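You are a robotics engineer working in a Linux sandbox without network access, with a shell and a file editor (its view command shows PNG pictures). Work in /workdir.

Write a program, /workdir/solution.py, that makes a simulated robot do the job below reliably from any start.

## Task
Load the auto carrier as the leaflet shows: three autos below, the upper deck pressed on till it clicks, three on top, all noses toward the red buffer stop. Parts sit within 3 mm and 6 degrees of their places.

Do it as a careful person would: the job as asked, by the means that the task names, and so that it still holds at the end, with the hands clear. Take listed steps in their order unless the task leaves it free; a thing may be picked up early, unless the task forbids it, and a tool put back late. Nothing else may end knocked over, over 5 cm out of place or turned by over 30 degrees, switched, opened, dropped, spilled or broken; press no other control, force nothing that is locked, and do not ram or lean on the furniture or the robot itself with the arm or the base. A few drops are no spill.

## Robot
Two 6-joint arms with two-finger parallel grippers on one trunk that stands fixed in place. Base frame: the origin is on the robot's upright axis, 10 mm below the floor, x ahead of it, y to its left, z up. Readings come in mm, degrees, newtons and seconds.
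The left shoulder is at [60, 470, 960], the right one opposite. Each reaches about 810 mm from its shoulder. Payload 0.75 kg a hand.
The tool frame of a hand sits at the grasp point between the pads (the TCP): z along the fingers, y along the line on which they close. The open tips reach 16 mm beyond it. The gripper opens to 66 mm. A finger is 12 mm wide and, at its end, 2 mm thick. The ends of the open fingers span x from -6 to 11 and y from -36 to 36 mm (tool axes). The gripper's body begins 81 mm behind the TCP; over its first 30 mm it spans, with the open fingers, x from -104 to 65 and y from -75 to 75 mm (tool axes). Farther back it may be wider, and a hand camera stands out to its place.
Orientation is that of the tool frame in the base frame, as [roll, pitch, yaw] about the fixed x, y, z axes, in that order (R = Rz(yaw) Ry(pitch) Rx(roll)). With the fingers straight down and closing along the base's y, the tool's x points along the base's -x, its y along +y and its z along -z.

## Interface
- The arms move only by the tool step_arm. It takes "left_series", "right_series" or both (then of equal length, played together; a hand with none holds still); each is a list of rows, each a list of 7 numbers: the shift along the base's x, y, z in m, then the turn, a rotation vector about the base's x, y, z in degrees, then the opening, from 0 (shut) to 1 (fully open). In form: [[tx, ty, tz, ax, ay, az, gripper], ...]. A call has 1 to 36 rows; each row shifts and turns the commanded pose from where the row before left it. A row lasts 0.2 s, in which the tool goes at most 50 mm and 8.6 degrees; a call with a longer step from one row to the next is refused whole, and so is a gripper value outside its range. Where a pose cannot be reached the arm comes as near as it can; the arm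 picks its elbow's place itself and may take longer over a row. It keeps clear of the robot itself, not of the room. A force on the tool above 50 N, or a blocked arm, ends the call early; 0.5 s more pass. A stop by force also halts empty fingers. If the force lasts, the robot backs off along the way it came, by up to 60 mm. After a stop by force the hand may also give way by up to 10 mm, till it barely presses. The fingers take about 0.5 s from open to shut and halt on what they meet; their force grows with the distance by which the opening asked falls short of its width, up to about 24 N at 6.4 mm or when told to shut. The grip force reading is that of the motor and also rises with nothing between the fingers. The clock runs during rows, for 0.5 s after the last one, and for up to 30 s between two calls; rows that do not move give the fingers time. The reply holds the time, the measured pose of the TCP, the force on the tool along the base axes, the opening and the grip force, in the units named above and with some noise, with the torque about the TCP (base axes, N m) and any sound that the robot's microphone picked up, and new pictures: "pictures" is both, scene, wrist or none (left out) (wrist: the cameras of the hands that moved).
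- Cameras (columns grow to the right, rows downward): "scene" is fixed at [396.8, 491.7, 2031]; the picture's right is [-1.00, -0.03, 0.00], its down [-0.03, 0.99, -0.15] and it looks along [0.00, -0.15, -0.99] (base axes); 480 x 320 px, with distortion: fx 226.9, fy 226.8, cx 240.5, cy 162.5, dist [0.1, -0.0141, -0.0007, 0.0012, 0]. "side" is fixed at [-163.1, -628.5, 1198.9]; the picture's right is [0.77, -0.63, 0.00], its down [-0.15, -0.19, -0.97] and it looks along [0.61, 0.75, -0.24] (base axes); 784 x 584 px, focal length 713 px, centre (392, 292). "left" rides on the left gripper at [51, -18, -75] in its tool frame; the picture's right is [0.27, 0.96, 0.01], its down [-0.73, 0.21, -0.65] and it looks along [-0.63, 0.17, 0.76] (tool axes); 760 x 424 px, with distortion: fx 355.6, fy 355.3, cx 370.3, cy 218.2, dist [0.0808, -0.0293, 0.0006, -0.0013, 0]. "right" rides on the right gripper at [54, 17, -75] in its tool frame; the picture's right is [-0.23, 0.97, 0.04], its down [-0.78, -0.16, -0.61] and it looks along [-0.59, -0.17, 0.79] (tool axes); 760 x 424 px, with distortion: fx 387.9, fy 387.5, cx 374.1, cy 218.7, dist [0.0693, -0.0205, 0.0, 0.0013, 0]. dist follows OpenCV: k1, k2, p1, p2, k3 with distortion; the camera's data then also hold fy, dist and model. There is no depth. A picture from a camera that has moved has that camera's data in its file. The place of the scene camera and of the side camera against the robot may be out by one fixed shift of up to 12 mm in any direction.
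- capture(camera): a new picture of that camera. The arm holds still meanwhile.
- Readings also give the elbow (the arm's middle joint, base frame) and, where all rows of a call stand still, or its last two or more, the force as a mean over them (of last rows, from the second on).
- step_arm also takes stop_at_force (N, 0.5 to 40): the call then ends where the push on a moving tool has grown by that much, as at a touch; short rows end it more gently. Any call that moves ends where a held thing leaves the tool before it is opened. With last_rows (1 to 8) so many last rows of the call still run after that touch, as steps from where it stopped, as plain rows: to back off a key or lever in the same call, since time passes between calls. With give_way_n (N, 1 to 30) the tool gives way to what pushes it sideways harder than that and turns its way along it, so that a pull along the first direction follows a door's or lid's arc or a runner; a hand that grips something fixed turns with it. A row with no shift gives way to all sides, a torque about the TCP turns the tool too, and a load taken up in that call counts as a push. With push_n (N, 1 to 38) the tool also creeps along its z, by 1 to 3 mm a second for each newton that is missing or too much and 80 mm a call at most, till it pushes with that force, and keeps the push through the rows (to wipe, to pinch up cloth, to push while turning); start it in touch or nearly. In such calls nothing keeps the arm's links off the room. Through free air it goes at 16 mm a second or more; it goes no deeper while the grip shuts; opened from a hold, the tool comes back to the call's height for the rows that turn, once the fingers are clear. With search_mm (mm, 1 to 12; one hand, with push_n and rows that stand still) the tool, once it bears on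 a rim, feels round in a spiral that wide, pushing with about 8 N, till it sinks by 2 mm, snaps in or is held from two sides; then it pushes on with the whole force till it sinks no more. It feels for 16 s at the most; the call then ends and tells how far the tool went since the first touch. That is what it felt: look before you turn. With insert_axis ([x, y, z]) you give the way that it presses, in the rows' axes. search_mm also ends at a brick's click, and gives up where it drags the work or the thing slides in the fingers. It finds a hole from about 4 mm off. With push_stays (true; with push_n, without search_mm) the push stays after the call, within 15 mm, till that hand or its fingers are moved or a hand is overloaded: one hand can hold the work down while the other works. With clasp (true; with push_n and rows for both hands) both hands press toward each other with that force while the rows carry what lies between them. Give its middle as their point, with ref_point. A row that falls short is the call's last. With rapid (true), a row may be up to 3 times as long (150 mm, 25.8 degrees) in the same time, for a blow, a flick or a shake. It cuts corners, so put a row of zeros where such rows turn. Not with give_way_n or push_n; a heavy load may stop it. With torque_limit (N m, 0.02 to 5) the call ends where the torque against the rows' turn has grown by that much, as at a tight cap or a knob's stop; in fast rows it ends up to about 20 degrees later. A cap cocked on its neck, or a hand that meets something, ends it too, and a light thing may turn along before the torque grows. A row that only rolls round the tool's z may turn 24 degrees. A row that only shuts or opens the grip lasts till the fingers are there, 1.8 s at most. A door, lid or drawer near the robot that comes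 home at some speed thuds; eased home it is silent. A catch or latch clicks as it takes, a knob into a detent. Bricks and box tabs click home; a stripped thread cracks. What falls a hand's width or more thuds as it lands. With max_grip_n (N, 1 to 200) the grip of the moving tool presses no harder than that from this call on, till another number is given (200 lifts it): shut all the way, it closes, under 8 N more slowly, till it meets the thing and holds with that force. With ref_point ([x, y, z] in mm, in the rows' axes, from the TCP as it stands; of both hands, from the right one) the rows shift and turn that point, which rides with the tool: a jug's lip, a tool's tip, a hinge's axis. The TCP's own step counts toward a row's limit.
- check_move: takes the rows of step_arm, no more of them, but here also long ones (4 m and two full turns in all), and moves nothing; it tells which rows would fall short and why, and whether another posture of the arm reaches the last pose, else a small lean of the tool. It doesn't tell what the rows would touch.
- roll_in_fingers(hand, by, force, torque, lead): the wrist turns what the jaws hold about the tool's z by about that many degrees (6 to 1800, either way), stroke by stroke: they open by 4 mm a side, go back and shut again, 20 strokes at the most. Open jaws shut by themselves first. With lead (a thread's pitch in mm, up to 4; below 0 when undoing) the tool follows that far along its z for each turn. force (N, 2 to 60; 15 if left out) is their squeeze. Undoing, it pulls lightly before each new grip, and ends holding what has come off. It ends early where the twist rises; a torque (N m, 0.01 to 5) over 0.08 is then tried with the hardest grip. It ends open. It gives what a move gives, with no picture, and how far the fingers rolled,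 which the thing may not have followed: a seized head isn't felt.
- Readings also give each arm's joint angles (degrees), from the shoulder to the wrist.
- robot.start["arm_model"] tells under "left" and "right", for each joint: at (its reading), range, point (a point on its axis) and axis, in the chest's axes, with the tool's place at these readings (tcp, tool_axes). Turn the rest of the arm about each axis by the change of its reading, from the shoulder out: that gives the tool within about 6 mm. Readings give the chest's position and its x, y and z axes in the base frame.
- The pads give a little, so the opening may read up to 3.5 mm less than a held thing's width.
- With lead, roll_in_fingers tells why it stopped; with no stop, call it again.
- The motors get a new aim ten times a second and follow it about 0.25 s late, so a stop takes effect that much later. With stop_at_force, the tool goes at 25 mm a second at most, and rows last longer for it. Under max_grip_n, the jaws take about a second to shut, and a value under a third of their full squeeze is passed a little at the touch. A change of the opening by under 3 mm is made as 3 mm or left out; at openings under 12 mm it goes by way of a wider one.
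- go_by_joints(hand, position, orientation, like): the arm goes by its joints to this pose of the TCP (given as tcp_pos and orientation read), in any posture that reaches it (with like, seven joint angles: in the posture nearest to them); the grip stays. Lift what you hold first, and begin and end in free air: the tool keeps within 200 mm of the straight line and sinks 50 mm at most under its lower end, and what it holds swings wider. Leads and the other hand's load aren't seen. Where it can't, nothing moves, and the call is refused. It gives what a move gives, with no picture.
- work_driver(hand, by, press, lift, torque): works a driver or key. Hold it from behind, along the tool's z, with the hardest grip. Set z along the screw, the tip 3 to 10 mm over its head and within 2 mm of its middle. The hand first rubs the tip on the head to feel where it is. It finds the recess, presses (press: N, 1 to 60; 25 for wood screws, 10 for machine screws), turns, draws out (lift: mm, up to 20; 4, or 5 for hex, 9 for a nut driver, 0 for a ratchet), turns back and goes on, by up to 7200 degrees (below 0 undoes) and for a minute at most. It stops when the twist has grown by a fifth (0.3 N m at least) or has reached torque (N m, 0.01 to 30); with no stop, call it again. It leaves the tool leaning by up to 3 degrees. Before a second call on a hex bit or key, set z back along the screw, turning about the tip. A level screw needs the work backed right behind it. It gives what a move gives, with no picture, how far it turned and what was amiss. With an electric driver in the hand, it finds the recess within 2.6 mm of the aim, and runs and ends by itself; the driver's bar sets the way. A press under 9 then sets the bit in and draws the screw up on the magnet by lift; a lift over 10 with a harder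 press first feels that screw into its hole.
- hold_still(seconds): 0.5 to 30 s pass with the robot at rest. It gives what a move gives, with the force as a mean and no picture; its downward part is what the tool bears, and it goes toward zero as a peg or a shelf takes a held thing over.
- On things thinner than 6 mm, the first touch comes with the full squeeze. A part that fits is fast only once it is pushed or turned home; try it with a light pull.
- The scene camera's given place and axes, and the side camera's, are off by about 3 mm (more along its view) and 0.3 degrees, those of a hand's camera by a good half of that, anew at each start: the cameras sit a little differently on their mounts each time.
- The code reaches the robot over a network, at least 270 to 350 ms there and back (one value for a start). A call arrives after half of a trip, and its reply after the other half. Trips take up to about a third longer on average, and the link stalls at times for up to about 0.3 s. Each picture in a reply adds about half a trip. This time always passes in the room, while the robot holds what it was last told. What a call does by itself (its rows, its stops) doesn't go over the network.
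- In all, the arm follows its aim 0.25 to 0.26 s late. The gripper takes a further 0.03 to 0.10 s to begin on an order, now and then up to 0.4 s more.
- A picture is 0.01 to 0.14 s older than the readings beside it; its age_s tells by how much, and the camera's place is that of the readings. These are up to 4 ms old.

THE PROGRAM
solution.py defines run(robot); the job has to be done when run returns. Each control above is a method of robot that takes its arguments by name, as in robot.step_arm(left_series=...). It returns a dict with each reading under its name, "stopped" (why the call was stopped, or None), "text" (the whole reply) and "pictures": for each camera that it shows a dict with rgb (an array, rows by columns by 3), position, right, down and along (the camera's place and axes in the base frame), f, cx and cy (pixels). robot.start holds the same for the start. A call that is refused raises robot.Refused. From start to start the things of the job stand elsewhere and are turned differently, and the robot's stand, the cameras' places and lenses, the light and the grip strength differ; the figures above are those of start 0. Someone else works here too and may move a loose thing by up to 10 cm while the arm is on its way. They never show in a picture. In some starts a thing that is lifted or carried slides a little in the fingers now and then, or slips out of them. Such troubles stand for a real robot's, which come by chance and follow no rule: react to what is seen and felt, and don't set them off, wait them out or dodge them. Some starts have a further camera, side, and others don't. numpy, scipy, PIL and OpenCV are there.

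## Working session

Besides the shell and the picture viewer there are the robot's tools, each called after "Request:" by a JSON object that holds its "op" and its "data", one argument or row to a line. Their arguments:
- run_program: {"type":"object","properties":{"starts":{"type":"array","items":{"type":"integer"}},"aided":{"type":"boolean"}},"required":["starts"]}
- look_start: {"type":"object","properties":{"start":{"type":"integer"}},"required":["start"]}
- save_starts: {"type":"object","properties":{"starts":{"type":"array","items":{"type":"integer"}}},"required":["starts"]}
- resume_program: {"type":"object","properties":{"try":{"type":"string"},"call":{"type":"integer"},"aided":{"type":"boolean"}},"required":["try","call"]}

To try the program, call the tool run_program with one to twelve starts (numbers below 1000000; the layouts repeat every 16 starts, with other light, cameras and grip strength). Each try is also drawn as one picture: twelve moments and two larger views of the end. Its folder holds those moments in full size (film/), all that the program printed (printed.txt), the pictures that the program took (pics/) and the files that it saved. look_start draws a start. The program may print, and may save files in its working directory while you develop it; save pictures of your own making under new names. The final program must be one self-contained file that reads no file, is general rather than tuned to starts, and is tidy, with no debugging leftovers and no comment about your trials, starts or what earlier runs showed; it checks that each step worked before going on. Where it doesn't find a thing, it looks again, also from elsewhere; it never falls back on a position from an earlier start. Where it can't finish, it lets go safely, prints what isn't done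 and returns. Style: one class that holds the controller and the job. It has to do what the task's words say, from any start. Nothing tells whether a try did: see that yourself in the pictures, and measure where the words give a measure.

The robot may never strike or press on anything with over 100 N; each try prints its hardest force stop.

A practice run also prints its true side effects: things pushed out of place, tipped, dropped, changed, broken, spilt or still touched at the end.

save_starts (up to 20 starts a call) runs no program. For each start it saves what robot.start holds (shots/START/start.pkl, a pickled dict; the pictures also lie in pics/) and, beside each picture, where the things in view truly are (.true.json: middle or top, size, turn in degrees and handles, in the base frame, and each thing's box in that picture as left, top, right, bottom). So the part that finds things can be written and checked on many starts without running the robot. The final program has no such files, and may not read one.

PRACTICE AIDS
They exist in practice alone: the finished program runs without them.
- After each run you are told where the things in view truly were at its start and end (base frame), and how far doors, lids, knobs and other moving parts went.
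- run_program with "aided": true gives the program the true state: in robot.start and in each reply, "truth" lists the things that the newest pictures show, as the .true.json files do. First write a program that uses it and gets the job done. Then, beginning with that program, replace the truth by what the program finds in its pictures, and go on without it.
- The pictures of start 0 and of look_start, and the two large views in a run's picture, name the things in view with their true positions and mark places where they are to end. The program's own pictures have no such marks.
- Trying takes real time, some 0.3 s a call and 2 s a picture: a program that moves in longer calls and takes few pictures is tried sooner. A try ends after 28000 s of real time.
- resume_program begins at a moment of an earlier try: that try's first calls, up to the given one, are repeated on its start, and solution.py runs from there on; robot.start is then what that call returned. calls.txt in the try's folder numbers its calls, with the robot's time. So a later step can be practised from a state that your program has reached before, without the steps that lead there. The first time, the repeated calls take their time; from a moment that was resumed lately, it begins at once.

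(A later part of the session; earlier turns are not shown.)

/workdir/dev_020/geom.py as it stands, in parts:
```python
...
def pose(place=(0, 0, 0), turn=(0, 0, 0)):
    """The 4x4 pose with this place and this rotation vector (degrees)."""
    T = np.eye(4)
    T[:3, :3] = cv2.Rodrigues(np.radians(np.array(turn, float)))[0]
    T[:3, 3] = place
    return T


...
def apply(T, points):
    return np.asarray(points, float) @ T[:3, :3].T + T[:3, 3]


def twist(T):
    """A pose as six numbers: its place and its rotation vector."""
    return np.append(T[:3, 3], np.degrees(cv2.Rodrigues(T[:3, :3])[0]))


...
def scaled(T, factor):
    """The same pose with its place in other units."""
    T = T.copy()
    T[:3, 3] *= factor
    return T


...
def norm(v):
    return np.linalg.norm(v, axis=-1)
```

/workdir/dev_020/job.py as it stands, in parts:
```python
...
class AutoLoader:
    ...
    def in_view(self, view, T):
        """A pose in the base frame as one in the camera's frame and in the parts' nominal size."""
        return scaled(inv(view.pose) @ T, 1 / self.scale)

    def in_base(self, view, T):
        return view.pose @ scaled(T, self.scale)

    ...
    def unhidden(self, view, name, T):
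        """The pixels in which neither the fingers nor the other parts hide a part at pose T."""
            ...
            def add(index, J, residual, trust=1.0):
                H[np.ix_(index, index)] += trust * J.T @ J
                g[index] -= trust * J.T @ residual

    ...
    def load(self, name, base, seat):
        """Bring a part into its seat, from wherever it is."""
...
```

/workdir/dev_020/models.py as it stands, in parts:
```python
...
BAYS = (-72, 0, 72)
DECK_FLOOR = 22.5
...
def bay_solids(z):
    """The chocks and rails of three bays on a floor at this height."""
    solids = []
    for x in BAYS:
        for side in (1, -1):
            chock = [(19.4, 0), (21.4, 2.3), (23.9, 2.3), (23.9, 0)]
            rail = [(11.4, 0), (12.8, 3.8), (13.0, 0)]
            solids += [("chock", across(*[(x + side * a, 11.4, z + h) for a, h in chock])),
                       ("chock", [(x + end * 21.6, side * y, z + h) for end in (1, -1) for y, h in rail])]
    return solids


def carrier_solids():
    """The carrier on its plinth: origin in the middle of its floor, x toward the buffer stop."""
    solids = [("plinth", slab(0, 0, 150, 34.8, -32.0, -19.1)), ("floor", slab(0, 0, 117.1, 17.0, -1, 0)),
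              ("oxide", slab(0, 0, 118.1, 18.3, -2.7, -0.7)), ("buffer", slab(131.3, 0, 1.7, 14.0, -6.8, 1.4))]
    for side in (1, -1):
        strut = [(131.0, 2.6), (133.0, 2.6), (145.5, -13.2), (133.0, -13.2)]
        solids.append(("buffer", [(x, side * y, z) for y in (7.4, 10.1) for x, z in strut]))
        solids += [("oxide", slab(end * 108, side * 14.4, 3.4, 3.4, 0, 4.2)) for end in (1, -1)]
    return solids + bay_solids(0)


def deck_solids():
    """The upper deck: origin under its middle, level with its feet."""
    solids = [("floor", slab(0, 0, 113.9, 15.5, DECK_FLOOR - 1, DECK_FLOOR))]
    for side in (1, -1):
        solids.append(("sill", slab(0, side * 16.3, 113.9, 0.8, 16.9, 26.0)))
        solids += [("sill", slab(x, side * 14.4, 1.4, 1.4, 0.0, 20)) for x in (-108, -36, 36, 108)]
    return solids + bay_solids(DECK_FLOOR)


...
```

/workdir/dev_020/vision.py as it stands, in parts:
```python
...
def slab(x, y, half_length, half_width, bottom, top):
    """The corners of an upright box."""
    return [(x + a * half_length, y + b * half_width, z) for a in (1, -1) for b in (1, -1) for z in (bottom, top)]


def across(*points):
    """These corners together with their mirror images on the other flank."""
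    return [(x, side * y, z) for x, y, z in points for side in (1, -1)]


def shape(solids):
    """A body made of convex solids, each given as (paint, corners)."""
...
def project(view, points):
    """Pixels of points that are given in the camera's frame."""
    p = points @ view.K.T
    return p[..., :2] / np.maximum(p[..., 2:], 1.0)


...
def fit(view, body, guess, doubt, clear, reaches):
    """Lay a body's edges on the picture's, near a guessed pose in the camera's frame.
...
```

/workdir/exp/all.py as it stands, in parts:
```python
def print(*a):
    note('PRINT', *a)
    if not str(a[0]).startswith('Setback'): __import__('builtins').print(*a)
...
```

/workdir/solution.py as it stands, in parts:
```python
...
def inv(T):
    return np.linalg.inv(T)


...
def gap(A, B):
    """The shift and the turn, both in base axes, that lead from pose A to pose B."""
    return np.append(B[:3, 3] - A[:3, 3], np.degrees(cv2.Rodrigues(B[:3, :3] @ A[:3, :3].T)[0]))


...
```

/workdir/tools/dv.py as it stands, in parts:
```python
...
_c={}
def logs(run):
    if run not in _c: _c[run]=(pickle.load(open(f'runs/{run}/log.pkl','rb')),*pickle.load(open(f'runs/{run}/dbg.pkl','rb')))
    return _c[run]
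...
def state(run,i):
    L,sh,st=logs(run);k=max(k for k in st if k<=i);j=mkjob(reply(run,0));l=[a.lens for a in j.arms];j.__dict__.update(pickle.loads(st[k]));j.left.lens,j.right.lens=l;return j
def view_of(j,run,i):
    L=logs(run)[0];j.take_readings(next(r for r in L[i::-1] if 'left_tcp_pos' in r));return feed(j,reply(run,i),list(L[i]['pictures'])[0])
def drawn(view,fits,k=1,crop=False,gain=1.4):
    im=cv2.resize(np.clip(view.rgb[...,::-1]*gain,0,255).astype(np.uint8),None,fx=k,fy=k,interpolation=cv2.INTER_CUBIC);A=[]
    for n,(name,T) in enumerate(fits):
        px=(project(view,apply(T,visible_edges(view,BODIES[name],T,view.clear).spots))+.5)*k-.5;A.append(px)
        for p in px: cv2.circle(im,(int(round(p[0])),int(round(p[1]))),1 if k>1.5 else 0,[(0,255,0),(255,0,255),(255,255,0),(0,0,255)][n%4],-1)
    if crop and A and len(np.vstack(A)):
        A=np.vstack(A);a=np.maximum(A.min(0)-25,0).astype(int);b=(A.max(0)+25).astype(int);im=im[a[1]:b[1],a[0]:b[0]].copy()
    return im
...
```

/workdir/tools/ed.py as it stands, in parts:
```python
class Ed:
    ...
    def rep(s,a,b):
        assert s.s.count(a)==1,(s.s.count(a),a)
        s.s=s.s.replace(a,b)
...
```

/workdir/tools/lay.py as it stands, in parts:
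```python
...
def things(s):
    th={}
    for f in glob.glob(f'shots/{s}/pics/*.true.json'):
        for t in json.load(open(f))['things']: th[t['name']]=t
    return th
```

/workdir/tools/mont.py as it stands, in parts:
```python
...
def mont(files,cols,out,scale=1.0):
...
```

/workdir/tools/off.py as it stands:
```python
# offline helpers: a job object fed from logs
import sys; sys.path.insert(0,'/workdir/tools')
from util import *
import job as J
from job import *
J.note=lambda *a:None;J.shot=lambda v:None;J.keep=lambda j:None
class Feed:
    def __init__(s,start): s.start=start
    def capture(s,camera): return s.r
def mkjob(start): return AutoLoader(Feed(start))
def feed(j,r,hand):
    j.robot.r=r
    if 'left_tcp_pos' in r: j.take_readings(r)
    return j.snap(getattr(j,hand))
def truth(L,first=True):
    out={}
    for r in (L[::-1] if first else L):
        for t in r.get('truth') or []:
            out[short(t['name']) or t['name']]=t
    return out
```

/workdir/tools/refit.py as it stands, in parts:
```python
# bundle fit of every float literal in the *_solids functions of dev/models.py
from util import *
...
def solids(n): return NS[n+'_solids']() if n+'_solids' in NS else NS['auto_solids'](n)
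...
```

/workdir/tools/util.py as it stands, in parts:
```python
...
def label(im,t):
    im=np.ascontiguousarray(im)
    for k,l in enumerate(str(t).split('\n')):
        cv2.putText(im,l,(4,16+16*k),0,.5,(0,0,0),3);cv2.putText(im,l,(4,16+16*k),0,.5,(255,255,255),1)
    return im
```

View /workdir/view/a.png

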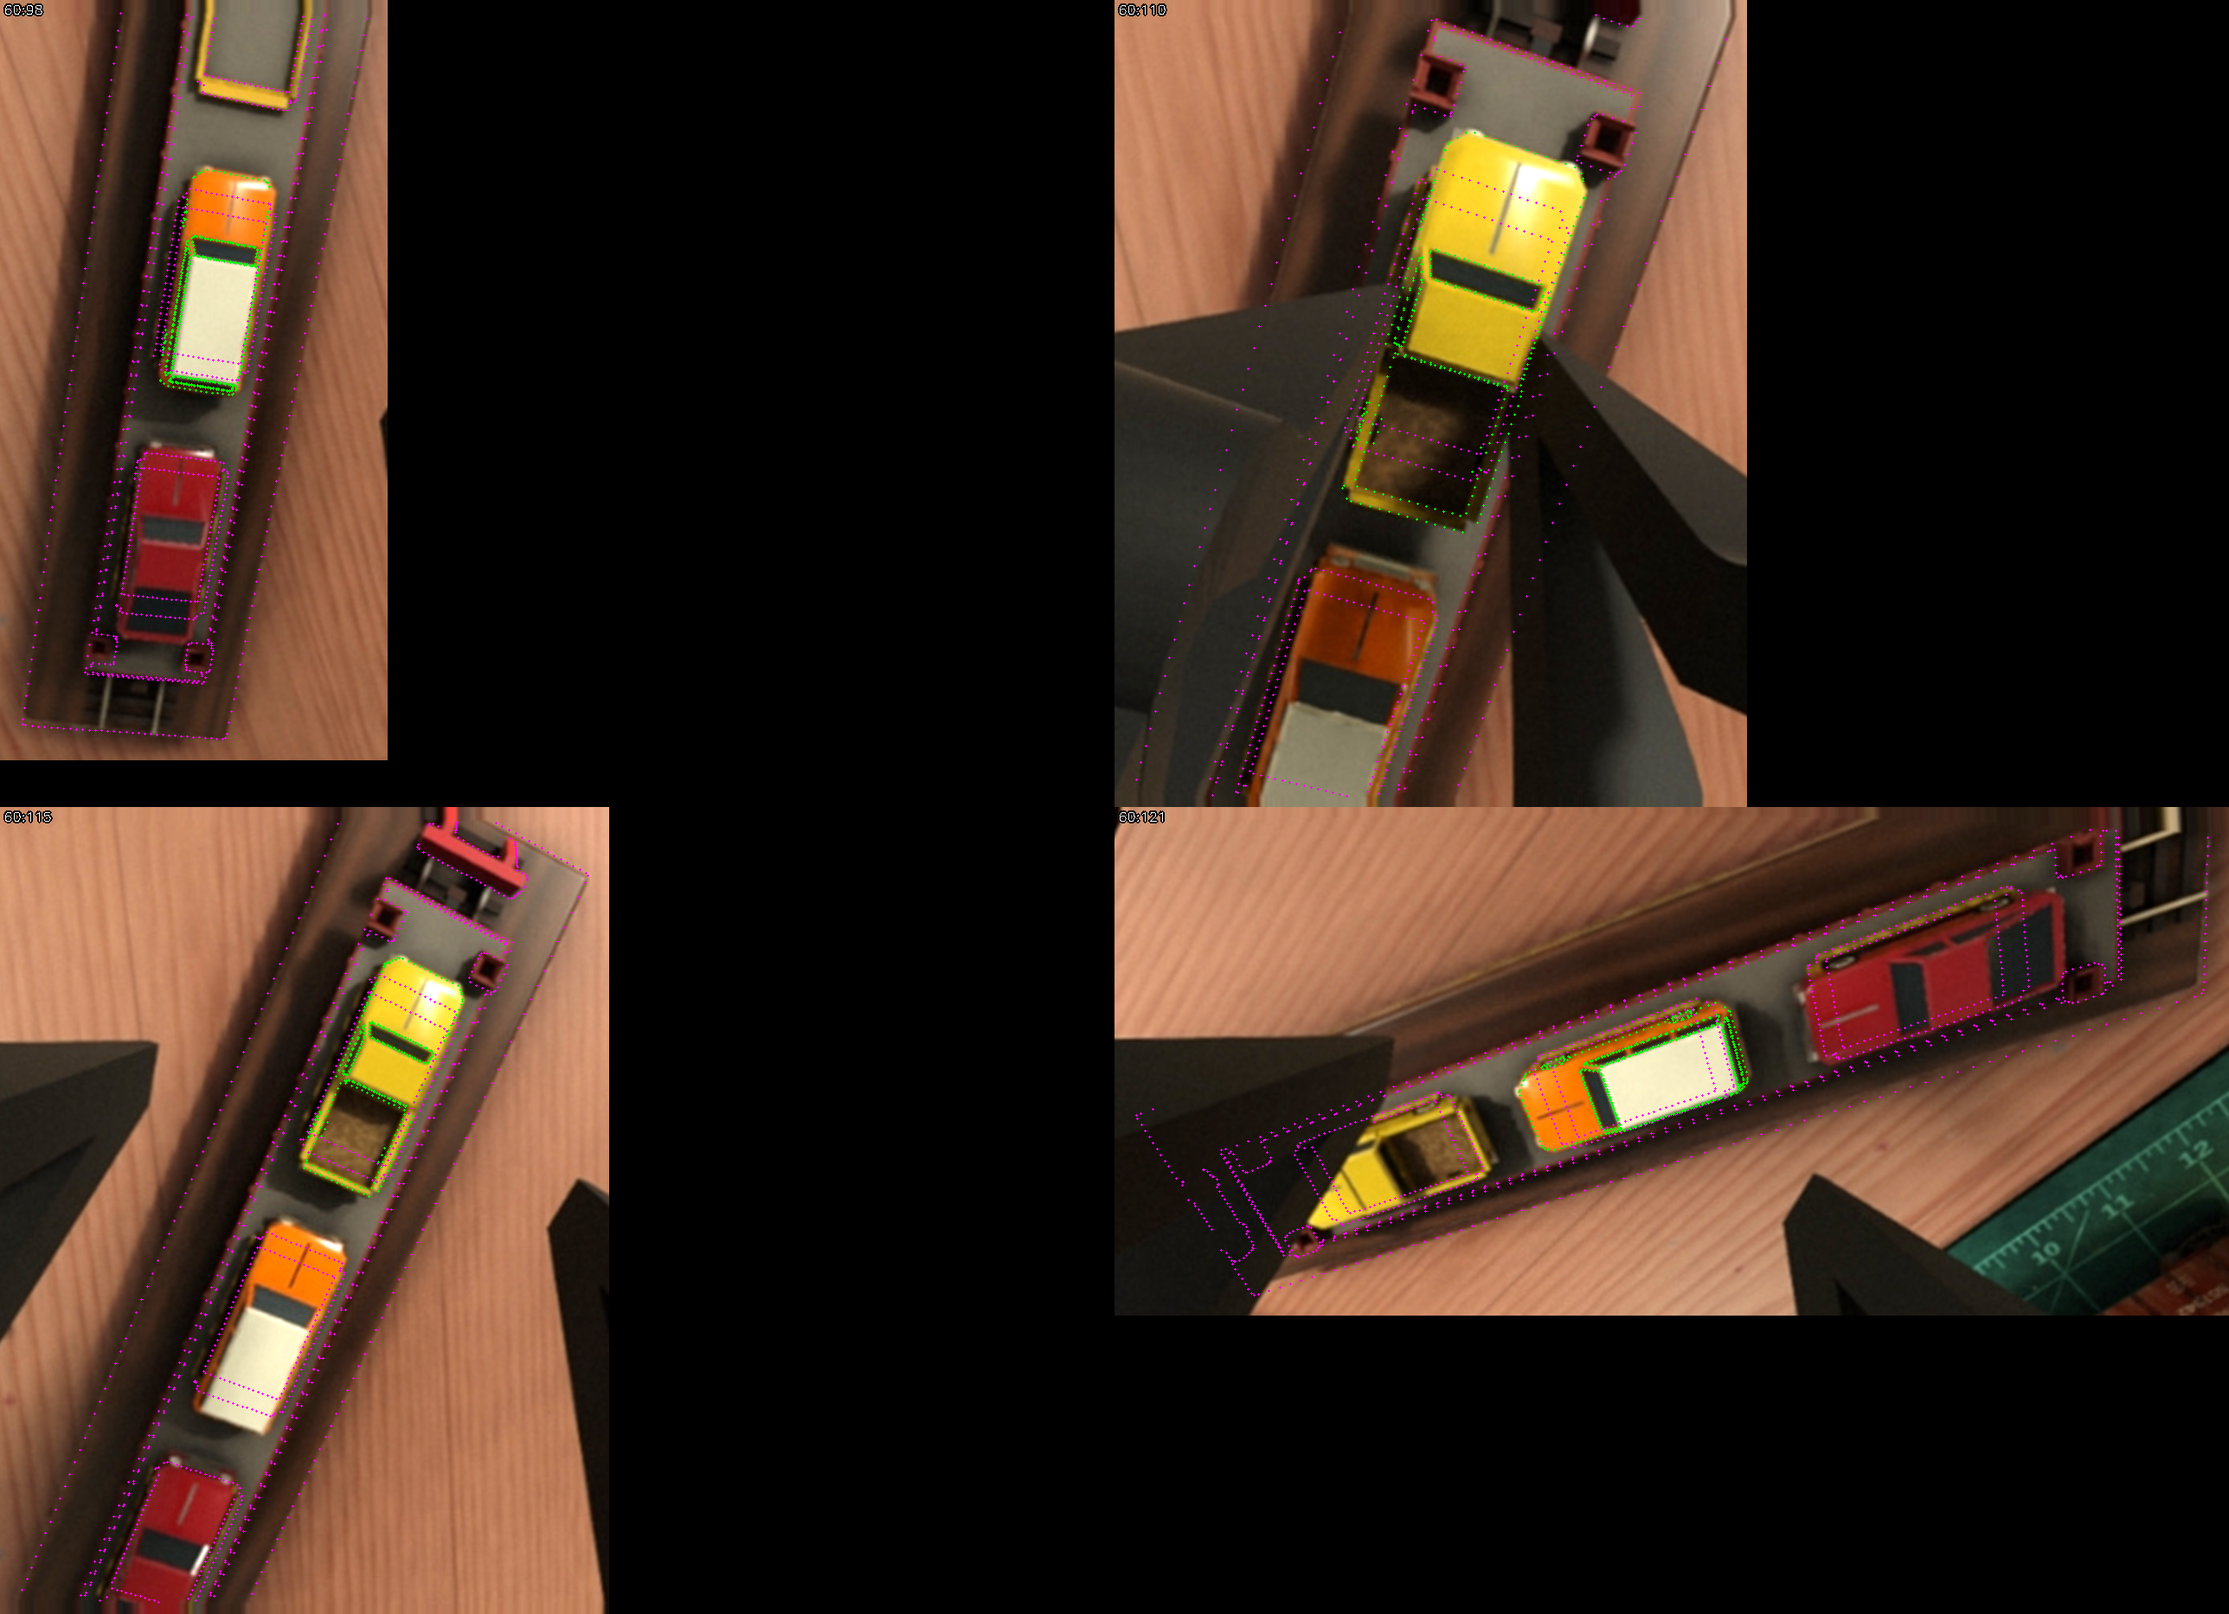

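```bash
cd /workdir; sed -n 110,226p dev/arms.py
```

```text
def backward(arm, T, joints):
    """The joint angles, near the given ones, that bring the tool nearest to a pose."""
    for _ in range(25):
        now, J = forward(arm, joints)
        step = np.linalg.solve(J.T @ J + 1e-3 * np.eye(6), J.T @ gap(now, T))
        size = np.abs(step).max()
        joints = joints + step * 20 / max(size, 20)
        if size < 0.02:
            break
    return joints


def stretch(arm, T):
    """How far the wrist is from the shoulder."""
    return norm(apply(T, (0, 0, -WRIST)) - arm.points[1])


def raised(arm, T, height):
    """The pose T with the fingertips at least this high, drawn toward the shoulder as far as it must be."""
    T = shift(z=max(height - tips(T)[2], 0)) @ T
    x, y, z = apply(T, (0, 0, -WRIST)) - arm.points[1]
    excess = max(1 - np.sqrt(max(REACH ** 2 - z ** 2, 0)) / np.hypot(x, y), 0)
    return shift(-excess * x, -excess * y) @ T


def posture(arm, T, roomy=False):
    """The joint angles for a pose, with the elbow up and the wrist bent down; None if there are none.

    A roomy posture leaves the joints room for corrections. Any other may fall a little short at their limits.
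    """
    if not 240 + 20 * roomy < stretch(arm, T) < REACH + 10 - 9 * roomy:
        return None
    x, y, _ = apply(T, (0, 0, -WRIST)) - arm.points[1]
    swing = np.degrees(np.arctan2(y, x)) * arm.directions[0, 2]
    joints = backward(arm, T, np.array([swing, 25, 75, 0, 80, (swing + heading(T)) % 360 - 180]))
    joints = (joints + 180) % 360 - 180
    low, high = arm.limits.T + arm.offsets
    inside = np.all(np.minimum(joints - low, high - joints) > ((5, 5, 5, 5, 5, 11) if roomy else -3))
    bent = joints[4] > 8 + 11 * roomy and abs(joints[3]) < 90 - 9 * roomy
    if inside and bent and norm(gap(forward(arm, joints)[0], T)) < 0.1:
        return np.clip(joints, low + 1, high - 1)
    return None


def akin(arm, A, B):
    """Whether the arm gets from near one pose to another without swinging a joint round."""
    first, last = posture(arm, raised(arm, A, 0)), posture(arm, B)
    return first is not None and last is not None and np.abs(last - first).max() < 55


def between(arm, first, last, pace):
    """Joint angles along the tool's straight way from one posture to another, without the first."""
    a, b = forward(arm, first)[0][:3, 3], forward(arm, last)[0][:3, 3]
    count = 1 + int(max(norm(b - a) / pace, np.abs(last - first).max() / 7))
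    way = []
    for part in np.arange(1, count) / count:
        joints = first + part * (last - first)
        T = forward(arm, joints)[0]
        T[:3, 3] = a + part * (b - a)
        way.append(backward(arm, T, joints) if stretch(arm, T) < REACH + 10 else joints)
    return way + [last]


def loading(arm, joints):
    """How much of its usual sag and dead band each joint has: the shoulder's grow as the arm reaches out."""
    wrist = apply(forward(arm, joints)[0], (0, 0, -WRIST)) - arm.points[1]
    return np.array([1, 0.2 + norm(wrist[:2]) / 500, 1, 1, 1, 1])


def command_for(arm, joints, sense):
    """The command after which the joints rest at these readings, if each comes from this side."""
    T = forward(arm, joints + loading(arm, joints) * (sense * arm.play[12:] - arm.play[6:12]))[0]
    return shift(*-arm.play[:3]) @ T @ turn(*-arm.play[3:6])


def learn_play(arm, went, travel):
    """A Kalman step on an arm's play, from where the last command has left the joints."""
    T, J = forward(arm, arm.joints)
    back, load = inv(J), loading(arm, arm.joints)
    band = load * arm.play[12:]
    lag = back @ gap(command_for(arm, arm.joints, 0), arm.command)
    strain, moving = np.clip(lag / band, -1, 1), np.minimum(3 * np.abs(went), 1)
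    sense = moving * np.sign(went) + 0.9 * (1 - moving) * strain
    stuck = 1 - np.maximum(moving, 0.8 * strain ** 2)
    surprise = sense * band - lag
    H = np.hstack([back[:, :3], back[:, 3:] @ T[:3, :3], np.diag(load), -np.diag(sense * load)])
    noise = np.diag(np.square([0.11, 0.3, 0.14, 0.14, 0.27, 0.1]) + 1.3 * stuck * band ** 2)
    noise += back * np.repeat([2.5, 0.2], 3) @ back.T
    drift = np.square([0.02, 0.075, 0.04, 0.075, 0.055, 0.05]) * min(travel / 30 + 0.02, 2)
    P = arm.play_doubt + np.diag(np.r_[np.repeat([0.45, 0.001], 3), drift, np.zeros(6)])
    if surprise @ np.linalg.solve(H @ P @ H.T + noise, surprise) > 20:
        P[:6, :6] += np.diag(np.square([10, 10, 10, 2, 2, 2]))
    gain = P @ H.T @ inv(H @ P @ H.T + noise)
    arm.play = arm.play + gain @ surprise
    arm.play[12:] = np.maximum(arm.play[12:], 0.03)
    arm.play_doubt = P - gain @ H @ P


def doubt_play(arm):
    """Trust what has been learnt of an arm's play less, since something has pushed on the hand."""
    arm.play_doubt[:6, :6] += np.diag(np.square([8, 8, 10, 1, 1, 1]))


def learn_mount(arm, view):
    """Find how the camera truly sits on its hand, from where a picture shows the open fingertips."""
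    ends = shape([("tyre", corners) for corners in fingers(arm.width).solids[:2]])
    found = fit(view, ends, inv(arm.mount), (2, 2, 2.5, 0.15, 0.15, 0.15), view.clear, (26, 14, 6, 3, 3))
    arm.mount_errors.append(twist(inv(found.pose @ arm.mount)))
    error = np.median(arm.mount_errors, 0)
    arm.true_mount = arm.mount @ pose(error[:3], error[3:])


def true_camera(arm, joints):
    """The hand camera's true pose at these joint readings, with the tool's pose and Jacobian."""
    tool, J = forward(arm, joints + arm.offsets)
    return tool @ arm.true_mount, tool, J
```

```bash
cd /workdir; export OMP_NUM_THREADS=1 OPENBLAS_NUM_THREADS=1; cat > tools/c1.py <<'E'
# dataset of the carrier's sightings
import sys,re; sys.path.insert(0,'/workdir/tools')
from dv import *
import dv
f=lambda l:[float(v) for v in re.findall(r'-?\d+\.\d*',l)]
out=[]
for run in sys.argv[2:]:
    run=run[5:];dv._c.clear();L,sh,st=logs(run)
    def at(i,n):
        for r in L[i::-1]:
            for t in r.get('truth') or []:
                if t['name'].startswith(n): return t
    first=min(st)
    for i in sorted(sh):
        F=dict(sh[i][1])
        if 'carrier' not in F: continue
        j=state(run,max(i,first));v=view_of(j,run,i)
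        if i>first: v.pose=sh[i][0]
        if 'carrier' not in j.things: continue
        for n,T in F.items():
            if n!='carrier' and n in j.things and i>first: j.things[n].pose=j.in_base(v,T)
        T=j.things['carrier'].pose
        if norm(gap(T,j.in_base(v,F['carrier']))[:3])>8: continue
        kind='survey' if i<=first else 'aside' if 'deck' in F else 'hold' if v.arm.width<40 else 'inspect'
        out.append(dict(run=run,i=i,hand=v.arm.hand,kind=kind,jpg=cv2.imencode('.png',v.rgb.astype(np.uint8))[1],K=v.K,clear=np.packbits(j.unhidden(v,'carrier',T),-1),pose=v.pose,scale=j.scale,guess=j.in_view(v,T),fit=F['carrier'],truth=at(i,'auto car')))
pickle.dump(out,open(sys.argv[1],'wb'));print(len(out))
E
(python3 tools/c1.py /tmp/cA.pkl runs/018_* runs/019_start4* runs/019_start5[01] & python3 tools/c1.py /tmp/cB.pkl runs/019_start5[246] runs/020_*; wait); free -g | head -2
cat > /tmp/a.py <<'E'
import sys; sys.path.insert(0,'/workdir/tools')
from dv import *
D=pickle.load(open('/tmp/cA.pkl','rb'))+pickle.load(open('/tmp/cB.pkl','rb'))
C=[]
for d in D:
    for e in (115,-115):
        p=apply(d['fit'],np.array([[e,0,0.]]));c=project(Record(K=d['K']),p)[0]
        cl=np.unpackbits(d['clear'],-1)
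        if 90<c[0]<670 and 60<c[1]<364 and cl[int(c[1])-40:int(c[1])+40,int(c[0])-60:int(c[0])+60].mean()>.8: C.append((norm(p[0]),e,c,d))
ims=[];seen=set()
for e0 in (115,-115):
  n=0
  for r,e,c,d in sorted(C,key=lambda a:a[0]):
    if e!=e0 or d['run'] in seen or n==3: continue
    seen.add(d['run']);n+=1
    v=Record(rgb=cv2.imdecode(d['jpg'],1).astype(np.float32),K=d['K'],clear=np.unpackbits(d['clear'],-1))
    k=4;im=drawn(v,[('carrier',d['fit'])],k,False,1.7);a=((c-(85,60))*k).astype(int)
    ims.append(label(np.ascontiguousarray(im[a[1]:a[1]+120*k,a[0]:a[0]+170*k]),d['run']))
mont(ims,3,'view/a.png')
E
python3 /tmp/a.py
```

```text
266
306
               total        used        free      shared  buff/cache   available
Mem:               3           0           2           0           1           3
```

View /workdir/view/a.png

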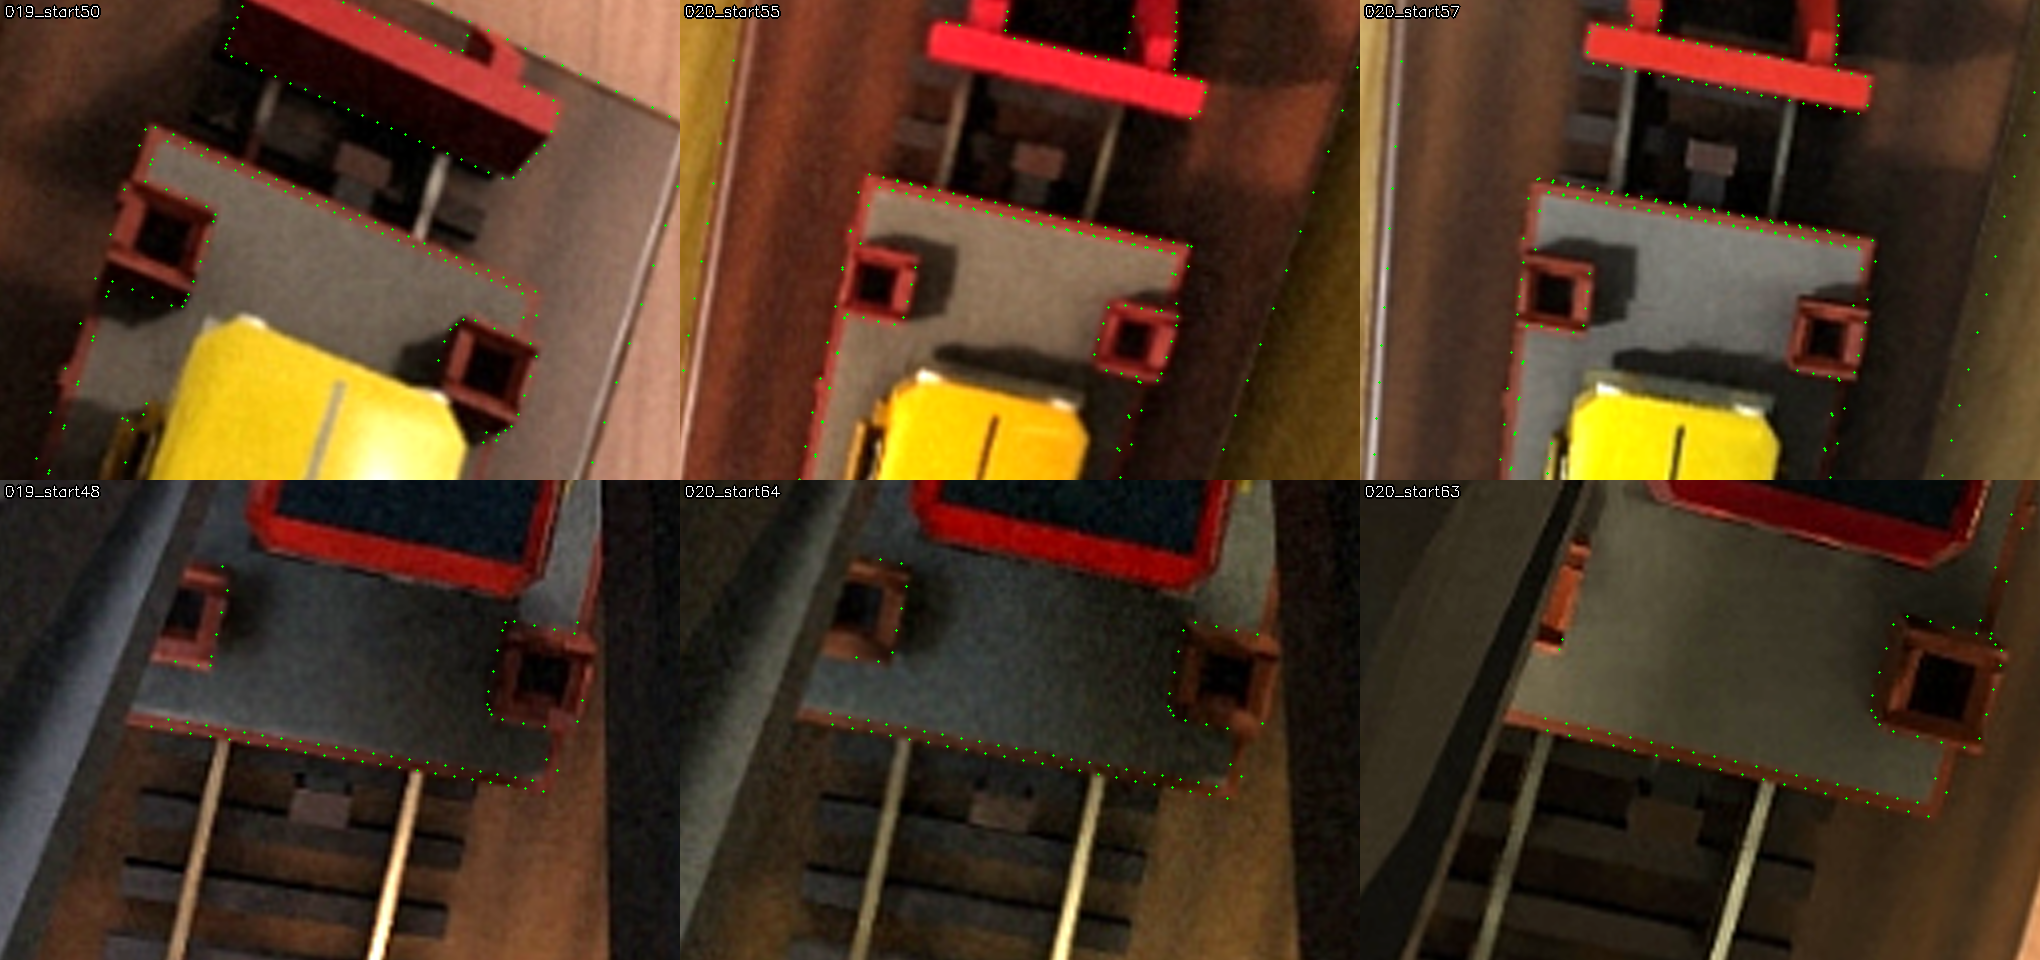

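```bash
cd /workdir; export OMP_NUM_THREADS=1 OPENBLAS_NUM_THREADS=1; cat > tools/c2.py <<'E'
import sys; sys.path.insert(0,'/workdir/tools')
from dv import *
from multiprocessing import Pool
D=pickle.load(open('/tmp/cA.pkl','rb'))+pickle.load(open('/tmp/cB.pkl','rb'))
D=[d for d in D if d['hand']=='left' and d['truth']['tilt']<2]
for d in D: d['rgb']=cv2.imdecode(d.pop('jpg'),1)
OLD=dict(c0=19.4,c1=21.4,c2=23.9,ch=2.3,cw=11.4,r0=11.4,r1=12.8,r2=13.0,rh=3.8,rl=21.6)
P0=dict(c0=19.4,c1=21.4,c2=24.05,ch=2.3,cw=11.5,r0=11.4,r1=13.1,r2=12.6,rh=3.5,rl=21.6,plinth=1,pl=150,pw=34.8,pb=-32,pt=-19.1,fl=117.1,fw=17.0,ol=118.1,ow=18.3,ob=-2.7,ot=-.7,sk=3.4,sh=4.2,sy=14.4,sx=108,hole=0,hz=4.3,track=0,ty=8.6,tw=.45,tz=-15,bx=131.3,bl=1.7,bw=14,bb=-6.8,bt=1.4)
@cache
def model(P):
    p=Record(**dict(P))
    S=[("plinth", slab(0, 0, p.pl, p.pw, p.pb, p.pt))]*p.plinth+[("floor", slab(0, 0, p.fl, p.fw, -1, 0)),("oxide", slab(0, 0, p.ol, p.ow, p.ob, p.ot)), ("buffer", slab(p.bx, 0, p.bl, p.bw, p.bb, p.bt))]
    for side in (1,-1):
        strut = [(131.0, 2.6), (133.0, 2.6), (145.5, -13.2), (133.0, -13.2)]
        S.append(("buffer", [(x, side * y, z) for y in (7.4, 10.1) for x, z in strut]))
        S += [("oxide", slab(end * p.sx, side * p.sy, p.sk, p.sk, 0, p.sh)) for end in (1, -1)]
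        if p.hole: S += [("tyre", slab(end * p.sx, side * p.sy, p.hole, p.hole, 0, p.sh+.05)) for end in (1, -1)]
        if p.track: S += [("sill", slab(0, side * p.ty, 144, p.tw, p.tz-.2, p.tz))]
        for x in BAYS:
            chock = [(p.c0, 0), (p.c1, p.ch), (p.c2, p.ch), (p.c2, 0)]
            rail = [(p.r0, 0), (p.r1, p.rh), (p.r2, 0)]
            S += [("chock", across(*[(x + side * a, p.cw, h) for a, h in chock])),
                       ("chock", [(x + end * p.rl, side * y, h) for end in (1, -1) for y, h in rail])]
    return shape(S)
def V(d):
    rgb=d['rgb'].astype(np.float32);return Record(rgb=rgb,K=d['K'],clear=np.unpackbits(d['clear'],-1))
def one(a):
    k,P,doubt=a;d=D[k];B=model(tuple(P.items()));v=V(d);g=np.random.default_rng(k);G=d['guess']@pose(g.normal(0,1,3)*(.8,.8,.3),(0,0,g.normal(0,.4)))
    reach=int(np.clip(4*v.K[0,0]/norm(G[:3,3]),5,26))
    f=fit(v,B,G,doubt,v.clear,(reach,reach//2+2,4,3))
    return f.share,d['pose']@scaled(f.pose,d['scale'])
def ev(pool,idx,P,doubt=(2,2,1,.7,.7,1.5)):
    R=pool.map(one,[(k,P,doubt) for k in idx]);G={}
    for k,r in zip(idx,R): d=D[k];G.setdefault((d['run'],str(d['truth']['centre'][:2]),d['truth']['yaw']),[]).append((k,*r))
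    out={}
    for g in G.values():
        if len(g)<5: continue
        d=D[g[0][0]];T0=d['pose']@scaled(d['guess'],d['scale']);E=np.array([twist(inv(T0)@T) for _,_,T in g]);E-=np.median(E,0)
        for (k,s,_),e in zip(g,E): out.setdefault(D[k]['kind'],[]).append([s,*e])
    return {k:np.array(v) for k,v in out.items()}
def show(o): return ' | '.join('%s %.2f '%(k[:3],v[:,0].mean())+' '.join('%.2f'%x for x in np.sqrt((v[:,1:]**2).mean(0))[[0,1,3,5]]) for k,v in sorted(o.items()))
if __name__=='__main__':
    import time
    pool=Pool(2);idx=list(range(len(D)))
    for ch in [OLD,{},dict(hole=1.9),dict(track=1),dict(plinth=0),dict(plinth=0,hole=1.9,track=1),dict(hole=1.9,track=1),dict(pb=-20),dict(ow=18,ot=-.2),dict(ob=-5)]:
        t=time.time();print(str(ch)[:40],'\n  ',show(ev(pool,idx,P0|ch)),round(time.time()-t),flush=True)
    print(show(ev(pool,idx,P0,(2,2,1,.1,.1,1.5))))
    print(show(ev(pool,idx,P0|dict(plinth=0),(2,2,1,.1,.1,1.5))))
E
python3 tools/c2.py
```

```text
{'c0': 19.4, 'c1': 21.4, 'c2': 23.9, 'ch 
   asi 0.54 0.91 0.83 0.30 0.59 | hol 0.62 0.89 0.85 0.54 0.17 | ins 0.53 0.69 0.62 0.72 0.18 | sur 0.60 0.97 1.77 0.81 0.25 6
{} 
   asi 0.51 1.25 0.89 0.43 0.58 | hol 0.62 0.87 0.84 0.47 0.16 | ins 0.52 0.71 0.62 0.72 0.18 | sur 0.61 0.96 1.83 0.92 0.24 6
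{'hole': 1.9} 
   asi 0.51 1.22 0.89 0.43 0.59 | hol 0.61 0.85 0.85 0.47 0.16 | ins 0.51 0.70 0.66 0.72 0.17 | sur 0.59 0.97 1.83 0.93 0.24 7
{'track': 1} 
   asi 0.51 1.24 0.87 0.41 0.59 | hol 0.62 0.88 0.86 0.49 0.21 | ins 0.52 0.67 0.62 0.62 0.16 | sur 0.60 0.97 1.84 0.83 0.24 7
{'plinth': 0} 
   asi 0.54 1.25 0.88 0.33 0.43 | hol 0.67 0.83 0.83 0.32 0.15 | ins 0.56 0.80 0.58 0.51 0.19 | sur 0.64 1.00 1.86 1.22 0.25 5
{'plinth': 0, 'hole': 1.9, 'track': 1} 
   asi 0.54 1.30 0.85 0.41 0.43 | hol 0.66 0.87 0.85 0.39 0.20 | ins 0.56 0.82 0.60 0.52 0.16 | sur 0.63 0.98 1.87 1.10 0.24 7
{'hole': 1.9, 'track': 1} 
   asi 0.50 1.23 0.87 0.41 0.59 | hol 0.61 0.85 0.86 0.49 0.21 | ins 0.51 0.68 0.64 0.62 0.15 | sur 0.59 0.97 1.84 0.84 0.24 8
{'pb': -20} 
   asi 0.47 1.07 0.93 0.65 0.70 | hol 0.61 0.89 0.84 0.87 0.17 | ins 0.51 0.77 0.63 1.27 0.19 | sur 0.58 0.92 1.82 1.15 0.24 7
{'ow': 18, 'ot': -0.2} 
   asi 0.52 1.19 0.77 0.42 0.54 | hol 0.62 0.88 0.85 0.44 0.17 | ins 0.50 0.72 0.69 0.75 0.30 | sur 0.61 0.96 1.83 0.94 0.24 7
{'ob': -5} 
   asi 0.53 1.12 0.83 0.44 0.44 | hol 0.62 0.87 0.84 0.49 0.16 | ins 0.51 0.69 0.68 0.74 0.30 | sur 0.63 0.95 1.83 0.92 0.24 6
asi 0.50 1.22 0.95 0.31 0.59 | hol 0.61 0.89 0.84 0.14 0.14 | ins 0.51 0.69 0.62 0.23 0.17 | sur 0.60 0.99 1.82 0.20 0.24
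asi 0.53 1.23 0.92 0.32 0.42 | hol 0.66 0.97 0.83 0.14 0.14 | ins 0.56 0.76 0.59 0.24 0.18 | sur 0.63 1.05 1.83 0.20 0.23
```

```bash
cd /workdir; export OMP_NUM_THREADS=1 OPENBLAS_NUM_THREADS=1; cat > tools/c3.py <<'E'
import sys; sys.path.insert(0,'/workdir/tools')
from c2 import *
import time
pool=Pool(2);t0=time.time();idx=list(range(len(D)))
def obj(P):
    o=ev(pool,idx,P);A=np.vstack([v for k,v in o.items() if k!='survey']+[o['aside']]*2)
    return A[:,0].mean()*.7+.3*o['survey'][:,0].mean()-.1*np.abs(A[:,1:]).mean(0)@(.5,1,0,.4,0,2),show(o)
P=P0|dict(ob=-5);best,info=obj(P);print(best,info)
for k,step in dict(ob=1,ow=.3,ot=.3,fw=.25,pw=.5,pb=.7,pt=1,pl=.6,fl=.3,ol=.3,sk=.2,sh=.5,bx=.3,bt=.5,bb=1,bw=.3).items():
        for sg in (1,-1):
            ok=False
            while time.time()-t0<540:
                Q=P|{k:round(P[k]+sg*step,2)};o,i=obj(Q)
                if o<=best+.001: break
                P,best,info,ok=Q,o,i,True;print(k,P[k],round(o,3),flush=True)
            if ok: break
print(P,info)
E
python3 tools/c3.py
```

```text
0.46506673457830916 asi 0.53 1.12 0.83 0.44 0.44 | hol 0.62 0.87 0.84 0.49 0.16 | ins 0.51 0.69 0.68 0.74 0.30 | sur 0.63 0.95 1.83 0.92 0.24
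ot -1.0 0.468
ot -1.3 0.47
pb -32.7 0.471
pt -20.1 0.473
{'c0': 19.4, 'c1': 21.4, 'c2': 24.05, 'ch': 2.3, 'cw': 11.5, 'r0': 11.4, 'r1': 13.1, 'r2': 12.6, 'rh': 3.5, 'rl': 21.6, 'plinth': 1, 'pl': 150, 'pw': 34.8, 'pb': -32.7, 'pt': -20.1, 'fl': 117.1, 'fw': 17.0, 'ol': 118.1, 'ow': 18.3, 'ob': -5, 'ot': -1.3, 'sk': 3.4, 'sh': 4.2, 'sy': 14.4, 'sx': 108, 'hole': 0, 'hz': 4.3, 'track': 0, 'ty': 8.6, 'tw': 0.45, 'tz': -15, 'bx': 131.3, 'bl': 1.7, 'bw': 14, 'bb': -6.8, 'bt': 1.4} asi 0.55 1.08 0.84 0.65 0.40 | hol 0.62 0.90 0.78 0.58 0.16 | ins 0.53 0.76 0.64 0.83 0.29 | sur 0.64 0.98 1.83 0.85 0.24
```

```bash
cd /workdir; export OMP_NUM_THREADS=1 OPENBLAS_NUM_THREADS=1; python3 - <<'E'
import sys; sys.path.insert(0,'tools')
from ed import Ed
with Ed('dev/models.py') as e:
    e.rep("chock = [(19.4, 0), (21.4, 2.3), (23.9, 2.3), (23.9, 0)]","chock = [(19.4, 0), (21.4, 2.3), (24.0, 2.3), (24.0, 0)]")
    e.rep("rail = [(11.4, 0), (12.8, 3.8), (13.0, 0)]","rail = [(11.4, 0), (13.1, 3.5), (12.6, 0)]")
    e.rep("(x + side * a, 11.4, z + h)","(x + side * a, 11.5, z + h)")
    e.rep("118.1, 18.3, -2.7, -0.7","118.1, 18.3, -5.0, -0.7")
    e.rep('slab(0, 0, 113.9, 15.5, DECK_FLOOR - 1','slab(0, 0, 113.9, 15.35, DECK_FLOOR - 1')
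    e.rep('''        solids.append(("sill", slab(0, side * 16.3, 113.9, 0.8, 16.9, 26.0)))
''','''        solids += [("sill", slab(0, side * 16.3, 113.9, 0.95, 16.9, 25.7)),
                   ("floor", slab(0, side * 15.3, 113.9, 0.05, DECK_FLOOR, 25.7))]
''')
    e.rep('origin under its middle, level with its feet."""','origin under its middle, level with its feet. The sills are dark on the inside."""')
E
cat > tools/a1.py <<'E'
# dataset of the autos' pictures in their bays and in the fingers
import sys,re; sys.path.insert(0,'/workdir/tools')
from dv import *
import dv
f=lambda l:[float(v) for v in re.findall(r'-?\d+\.\d*',l)]
out=[]
for run in sys.argv[2:]:
    run=run[5:];dv._c.clear();L,sh,st=logs(run)
    def at(i,n):
        for r in L[i::-1]:
            for t in r.get('truth') or []:
                if t['name'].startswith(n): return t
    done=set()
    for l in open(f'runs/{run}/notes.txt'):
        w=l.split()
        if len(w)<3 or w[1]!='seated?' or w[2]=='deck': continue
        i,name=int(w[0]),w[2]
        if i not in sh or (i,name) in done: continue
        F=dict(sh[i][1]);base='deck' if 'deck' in F else 'carrier';done.add((i,name))
        if name not in F or base not in F: continue
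        j=state(run,i);v=view_of(j,run,i);v.pose=sh[i][0]
        for n,T in F.items():
            if n in j.things: j.things[n].pose=j.in_base(v,T)
        out.append(dict(run=run,i=i,name=name,base=base,jpg=cv2.imencode('.png',v.rgb.astype(np.uint8))[1],K=v.K,clear=np.packbits(j.unhidden(v,name,j.in_base(v,F[name])),-1),bclear=np.packbits(j.unhidden(v,base,j.in_base(v,F[base])),-1),pose=v.pose,scale=j.scale,fit=F[name],bfit=F[base],said=f(l),truth=at(i,name+' model'),car=at(i,'auto car')))
pickle.dump(out,open(sys.argv[1],'wb'));print(len(out))
E
(python3 tools/a1.py /tmp/aA.pkl runs/018_* runs/019_start4* runs/019_start5[01] & python3 tools/a1.py /tmp/aB.pkl runs/019_start5[246] runs/020_*; wait)
cat > /tmp/a.py <<'E'
import sys; sys.path.insert(0,'/workdir/tools')
from dv import *
D=pickle.load(open('/tmp/aA.pkl','rb'))+pickle.load(open('/tmp/aB.pkl','rb'))
ims=[]
for d in D:
    if d['truth']['tilt']-d['car']['tilt']>1:
        print(d['run'],d['i'],d['name'],d['truth']['tilt'],d['truth']['yaw']-d['car']['yaw'],d['said'])
        if d['truth']['tilt']>8: continue
        v=Record(rgb=cv2.imdecode(d['jpg'],1).astype(np.float32),K=d['K'],clear=np.unpackbits(d['clear'],-1));c=project(v,apply(d['fit'],np.array([[0,0,6.]])))[0]
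        k=3;im=drawn(v,[(d['name'],d['fit'])],k,False,1.7);a=np.maximum((c-(80,80))*k,0).astype(int)
        ims.append(label(np.ascontiguousarray(im[a[1]:a[1]+160*k,a[0]:a[0]+160*k]),d['run']+' %d'%d['i']))
mont(ims,4,'view/a.png')
E
python3 /tmp/a.py
```

```text
162
198
018_start33 155 blue 11 -5.0 [0.81, 2.78, 3.28, 6.19, 1.56, -0.87]
018_start33 157 blue 11 -5.0 [0.56, 3.66, 2.84, 6.99, 2.72, -1.92]
018_start33 159 blue 11 -5.0 [0.23, 3.38, 2.39, 9.47, 1.0, -4.84]
018_start33 165 blue 11 -5.0 [2.55, 3.69, -11.06, 4.95, -5.07, -5.32]
018_start33 167 blue 11 -5.0 [0.15, 4.02, 1.08, 8.01, 1.62, -4.18]
018_start33 169 blue 11 -5.0 [0.47, 3.46, 2.33, 10.32, 0.51, -5.41]
018_start33 175 blue 11 -5.0 [1.73, 4.03, 0.41, 9.39, 0.46, -5.24]
018_start33 177 blue 11 -5.0 [1.39, 4.39, 0.47, 10.44, 0.21, -5.05]
018_start33 179 blue 11 -5.0 [0.98, 3.98, 0.98, 10.91, 0.41, -5.37]
018_start33 185 blue 11 -5.0 [1.03, 4.26, 2.23, 13.45, 1.08, -4.92]
018_start33 188 blue 11 -5.0 [0.67, 3.41, 2.1, 13.19, 0.44, -5.12]
018_start33 190 blue 11 -5.0 [0.04, 3.99, 2.22, 12.67, 0.61, -5.37]
018_start33 299 teal 6 -6.0 [0.6, 3.64, -0.76, -3.17, -1.18, -5.04]
018_start33 301 teal 6 -6.0 [0.54, -1.11, -0.92, -4.05, -2.64, -6.01]
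018_start33 303 teal 6 -6.0 [0.33, -1.16, -0.89, -4.23, -2.48, -6.02]
018_start35 51 red 9 4.0 [-1.09, 2.0, 5.36, 10.78, 2.43, 3.85]
018_start35 53 red 9 4.0 [-1.75, 0.76, 3.35, 9.44, 1.32, 3.78]
018_start35 56 red 9 4.0 [-2.19, 2.34, 2.74, 9.78, 0.76, 3.94]
018_start35 123 teal 10 2.0 [0.44, -1.05, -1.84, -9.35, 1.4, 1.98]
018_start35 125 teal 10 2.0 [0.47, -1.06, -0.13, -9.66, -0.1, 1.91]
018_start35 127 teal 10 2.0 [0.73, -1.0, 0.18, -10.23, -0.12, 1.84]
018_start35 332 white 3 -1.0 [3.1, -0.36, 0.1, -1.69, -2.07, -1.91]
018_start35 334 white 3 -1.0 [3.09, -0.14, 1.55, -1.0, -2.27, -1.63]
018_start35 336 white 3 -1.0 [3.27, 0.18, 2.03, -0.66, -2.27, -1.47]
018_start35 402 orange 10 0.0 [0.72, 1.26, -1.49, 9.99, 0.23, -0.61]
018_start35 404 orange 10 0.0 [0.65, 1.19, -1.28, 10.61, 0.34, -0.47]
018_start35 406 orange 10 0.0 [0.55, 1.53, -1.25, 10.53, 0.35, -0.6]
018_start37 65 red 11 3.0 [-0.72, -1.15, 1.34, -11.85, 1.56, 2.32]
018_start37 67 red 11 3.0 [-0.35, -0.72, 1.92, -10.16, 1.27, 2.44]
018_start37 70 red 11 3.0 [0.77, -0.68, 2.7, -10.06, 0.81, 2.56]
018_start39 95 orange 10 1.0 [0.38, 1.84, 1.36, 11.87, -0.24, 0.17]
018_start39 97 orange 10 1.0 [0.76, 1.77, 0.92, 11.73, -0.24, 0.41]
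018_start39 99 orange 10 1.0 [-0.15, 2.05, 0.71, 11.35, -0.13, 0.43]
018_start41 238 blue 6 -4.0 [-0.42, -0.42, 2.55, -3.66, -0.89, -4.22]
018_start41 241 blue 6 -4.0 [-0.96, -0.86, 0.75, -5.74, -2.03, -4.66]
018_start41 243 blue 6 -4.0 [-1.24, -1.15, 1.02, -6.21, -2.02, -4.73]
018_start43 61 red 10 0.0 [-0.37, -0.32, 1.65, -9.72, 1.73, 0.29]
018_start43 63 red 10 0.0 [-0.47, -0.3, 1.08, -9.85, 1.41, 0.23]
018_start43 65 red 10 0.0 [-0.3, -0.75, 0.99, -10.21, 1.2, 0.13]
019_start45 345 teal 8 2.0 [0.93, 0.64, -0.53, 8.93, -2.22, 1.71]
019_start45 347 teal 8 2.0 [1.0, 0.97, -0.92, 8.88, -2.11, 1.67]
019_start45 349 teal 8 2.0 [1.06, 1.18, -0.95, 9.25, -2.21, 1.75]
020_start53 197 blue 3 0.0 [2.54, 0.46, 0.16, 1.65, -2.09, -1.52]
020_start53 199 blue 3 0.0 [2.71, 0.56, 0.36, -0.39, -1.99, -0.71]
020_start53 202 blue 3 0.0 [2.85, 0.4, 0.22, 2.07, -1.96, -0.77]
020_start53 233 blue 3 0.0 [3.29, 0.81, -0.04, 0.21, -2.32, -0.9]
020_start53 235 blue 3 0.0 [3.28, 0.59, -0.04, -2.78, -1.23, -0.71]
020_start53 238 blue 3 0.0 [3.52, 0.68, 0.06, 0.53, -1.91, -0.77]
020_start55 205 blue 5 3.0 [0.86, 0.04, -0.19, 1.93, -2.18, 2.14]
020_start55 263 blue 5 3.0 [0.21, 0.09, -0.6, 0.13, -0.17, 1.61]
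020_start57 228 blue 7 -2.0 [1.85, -0.57, 0.92, -5.13, -1.28, -2.13]
020_start57 269 blue 5 -2.0 [-0.79, -0.97, -0.24, 0.02, -0.07, -2.92]
020_start62 287 teal 10 -3.0 [0.42, 0.24, 0.21, 11.9, -0.59, -2.44]
020_start62 290 teal 10 -3.0 [0.24, 0.76, 0.12, 12.14, -0.37, -2.24]
020_start62 292 teal 10 -3.0 [0.52, 0.59, -0.22, 12.25, -0.8, -2.2]
```

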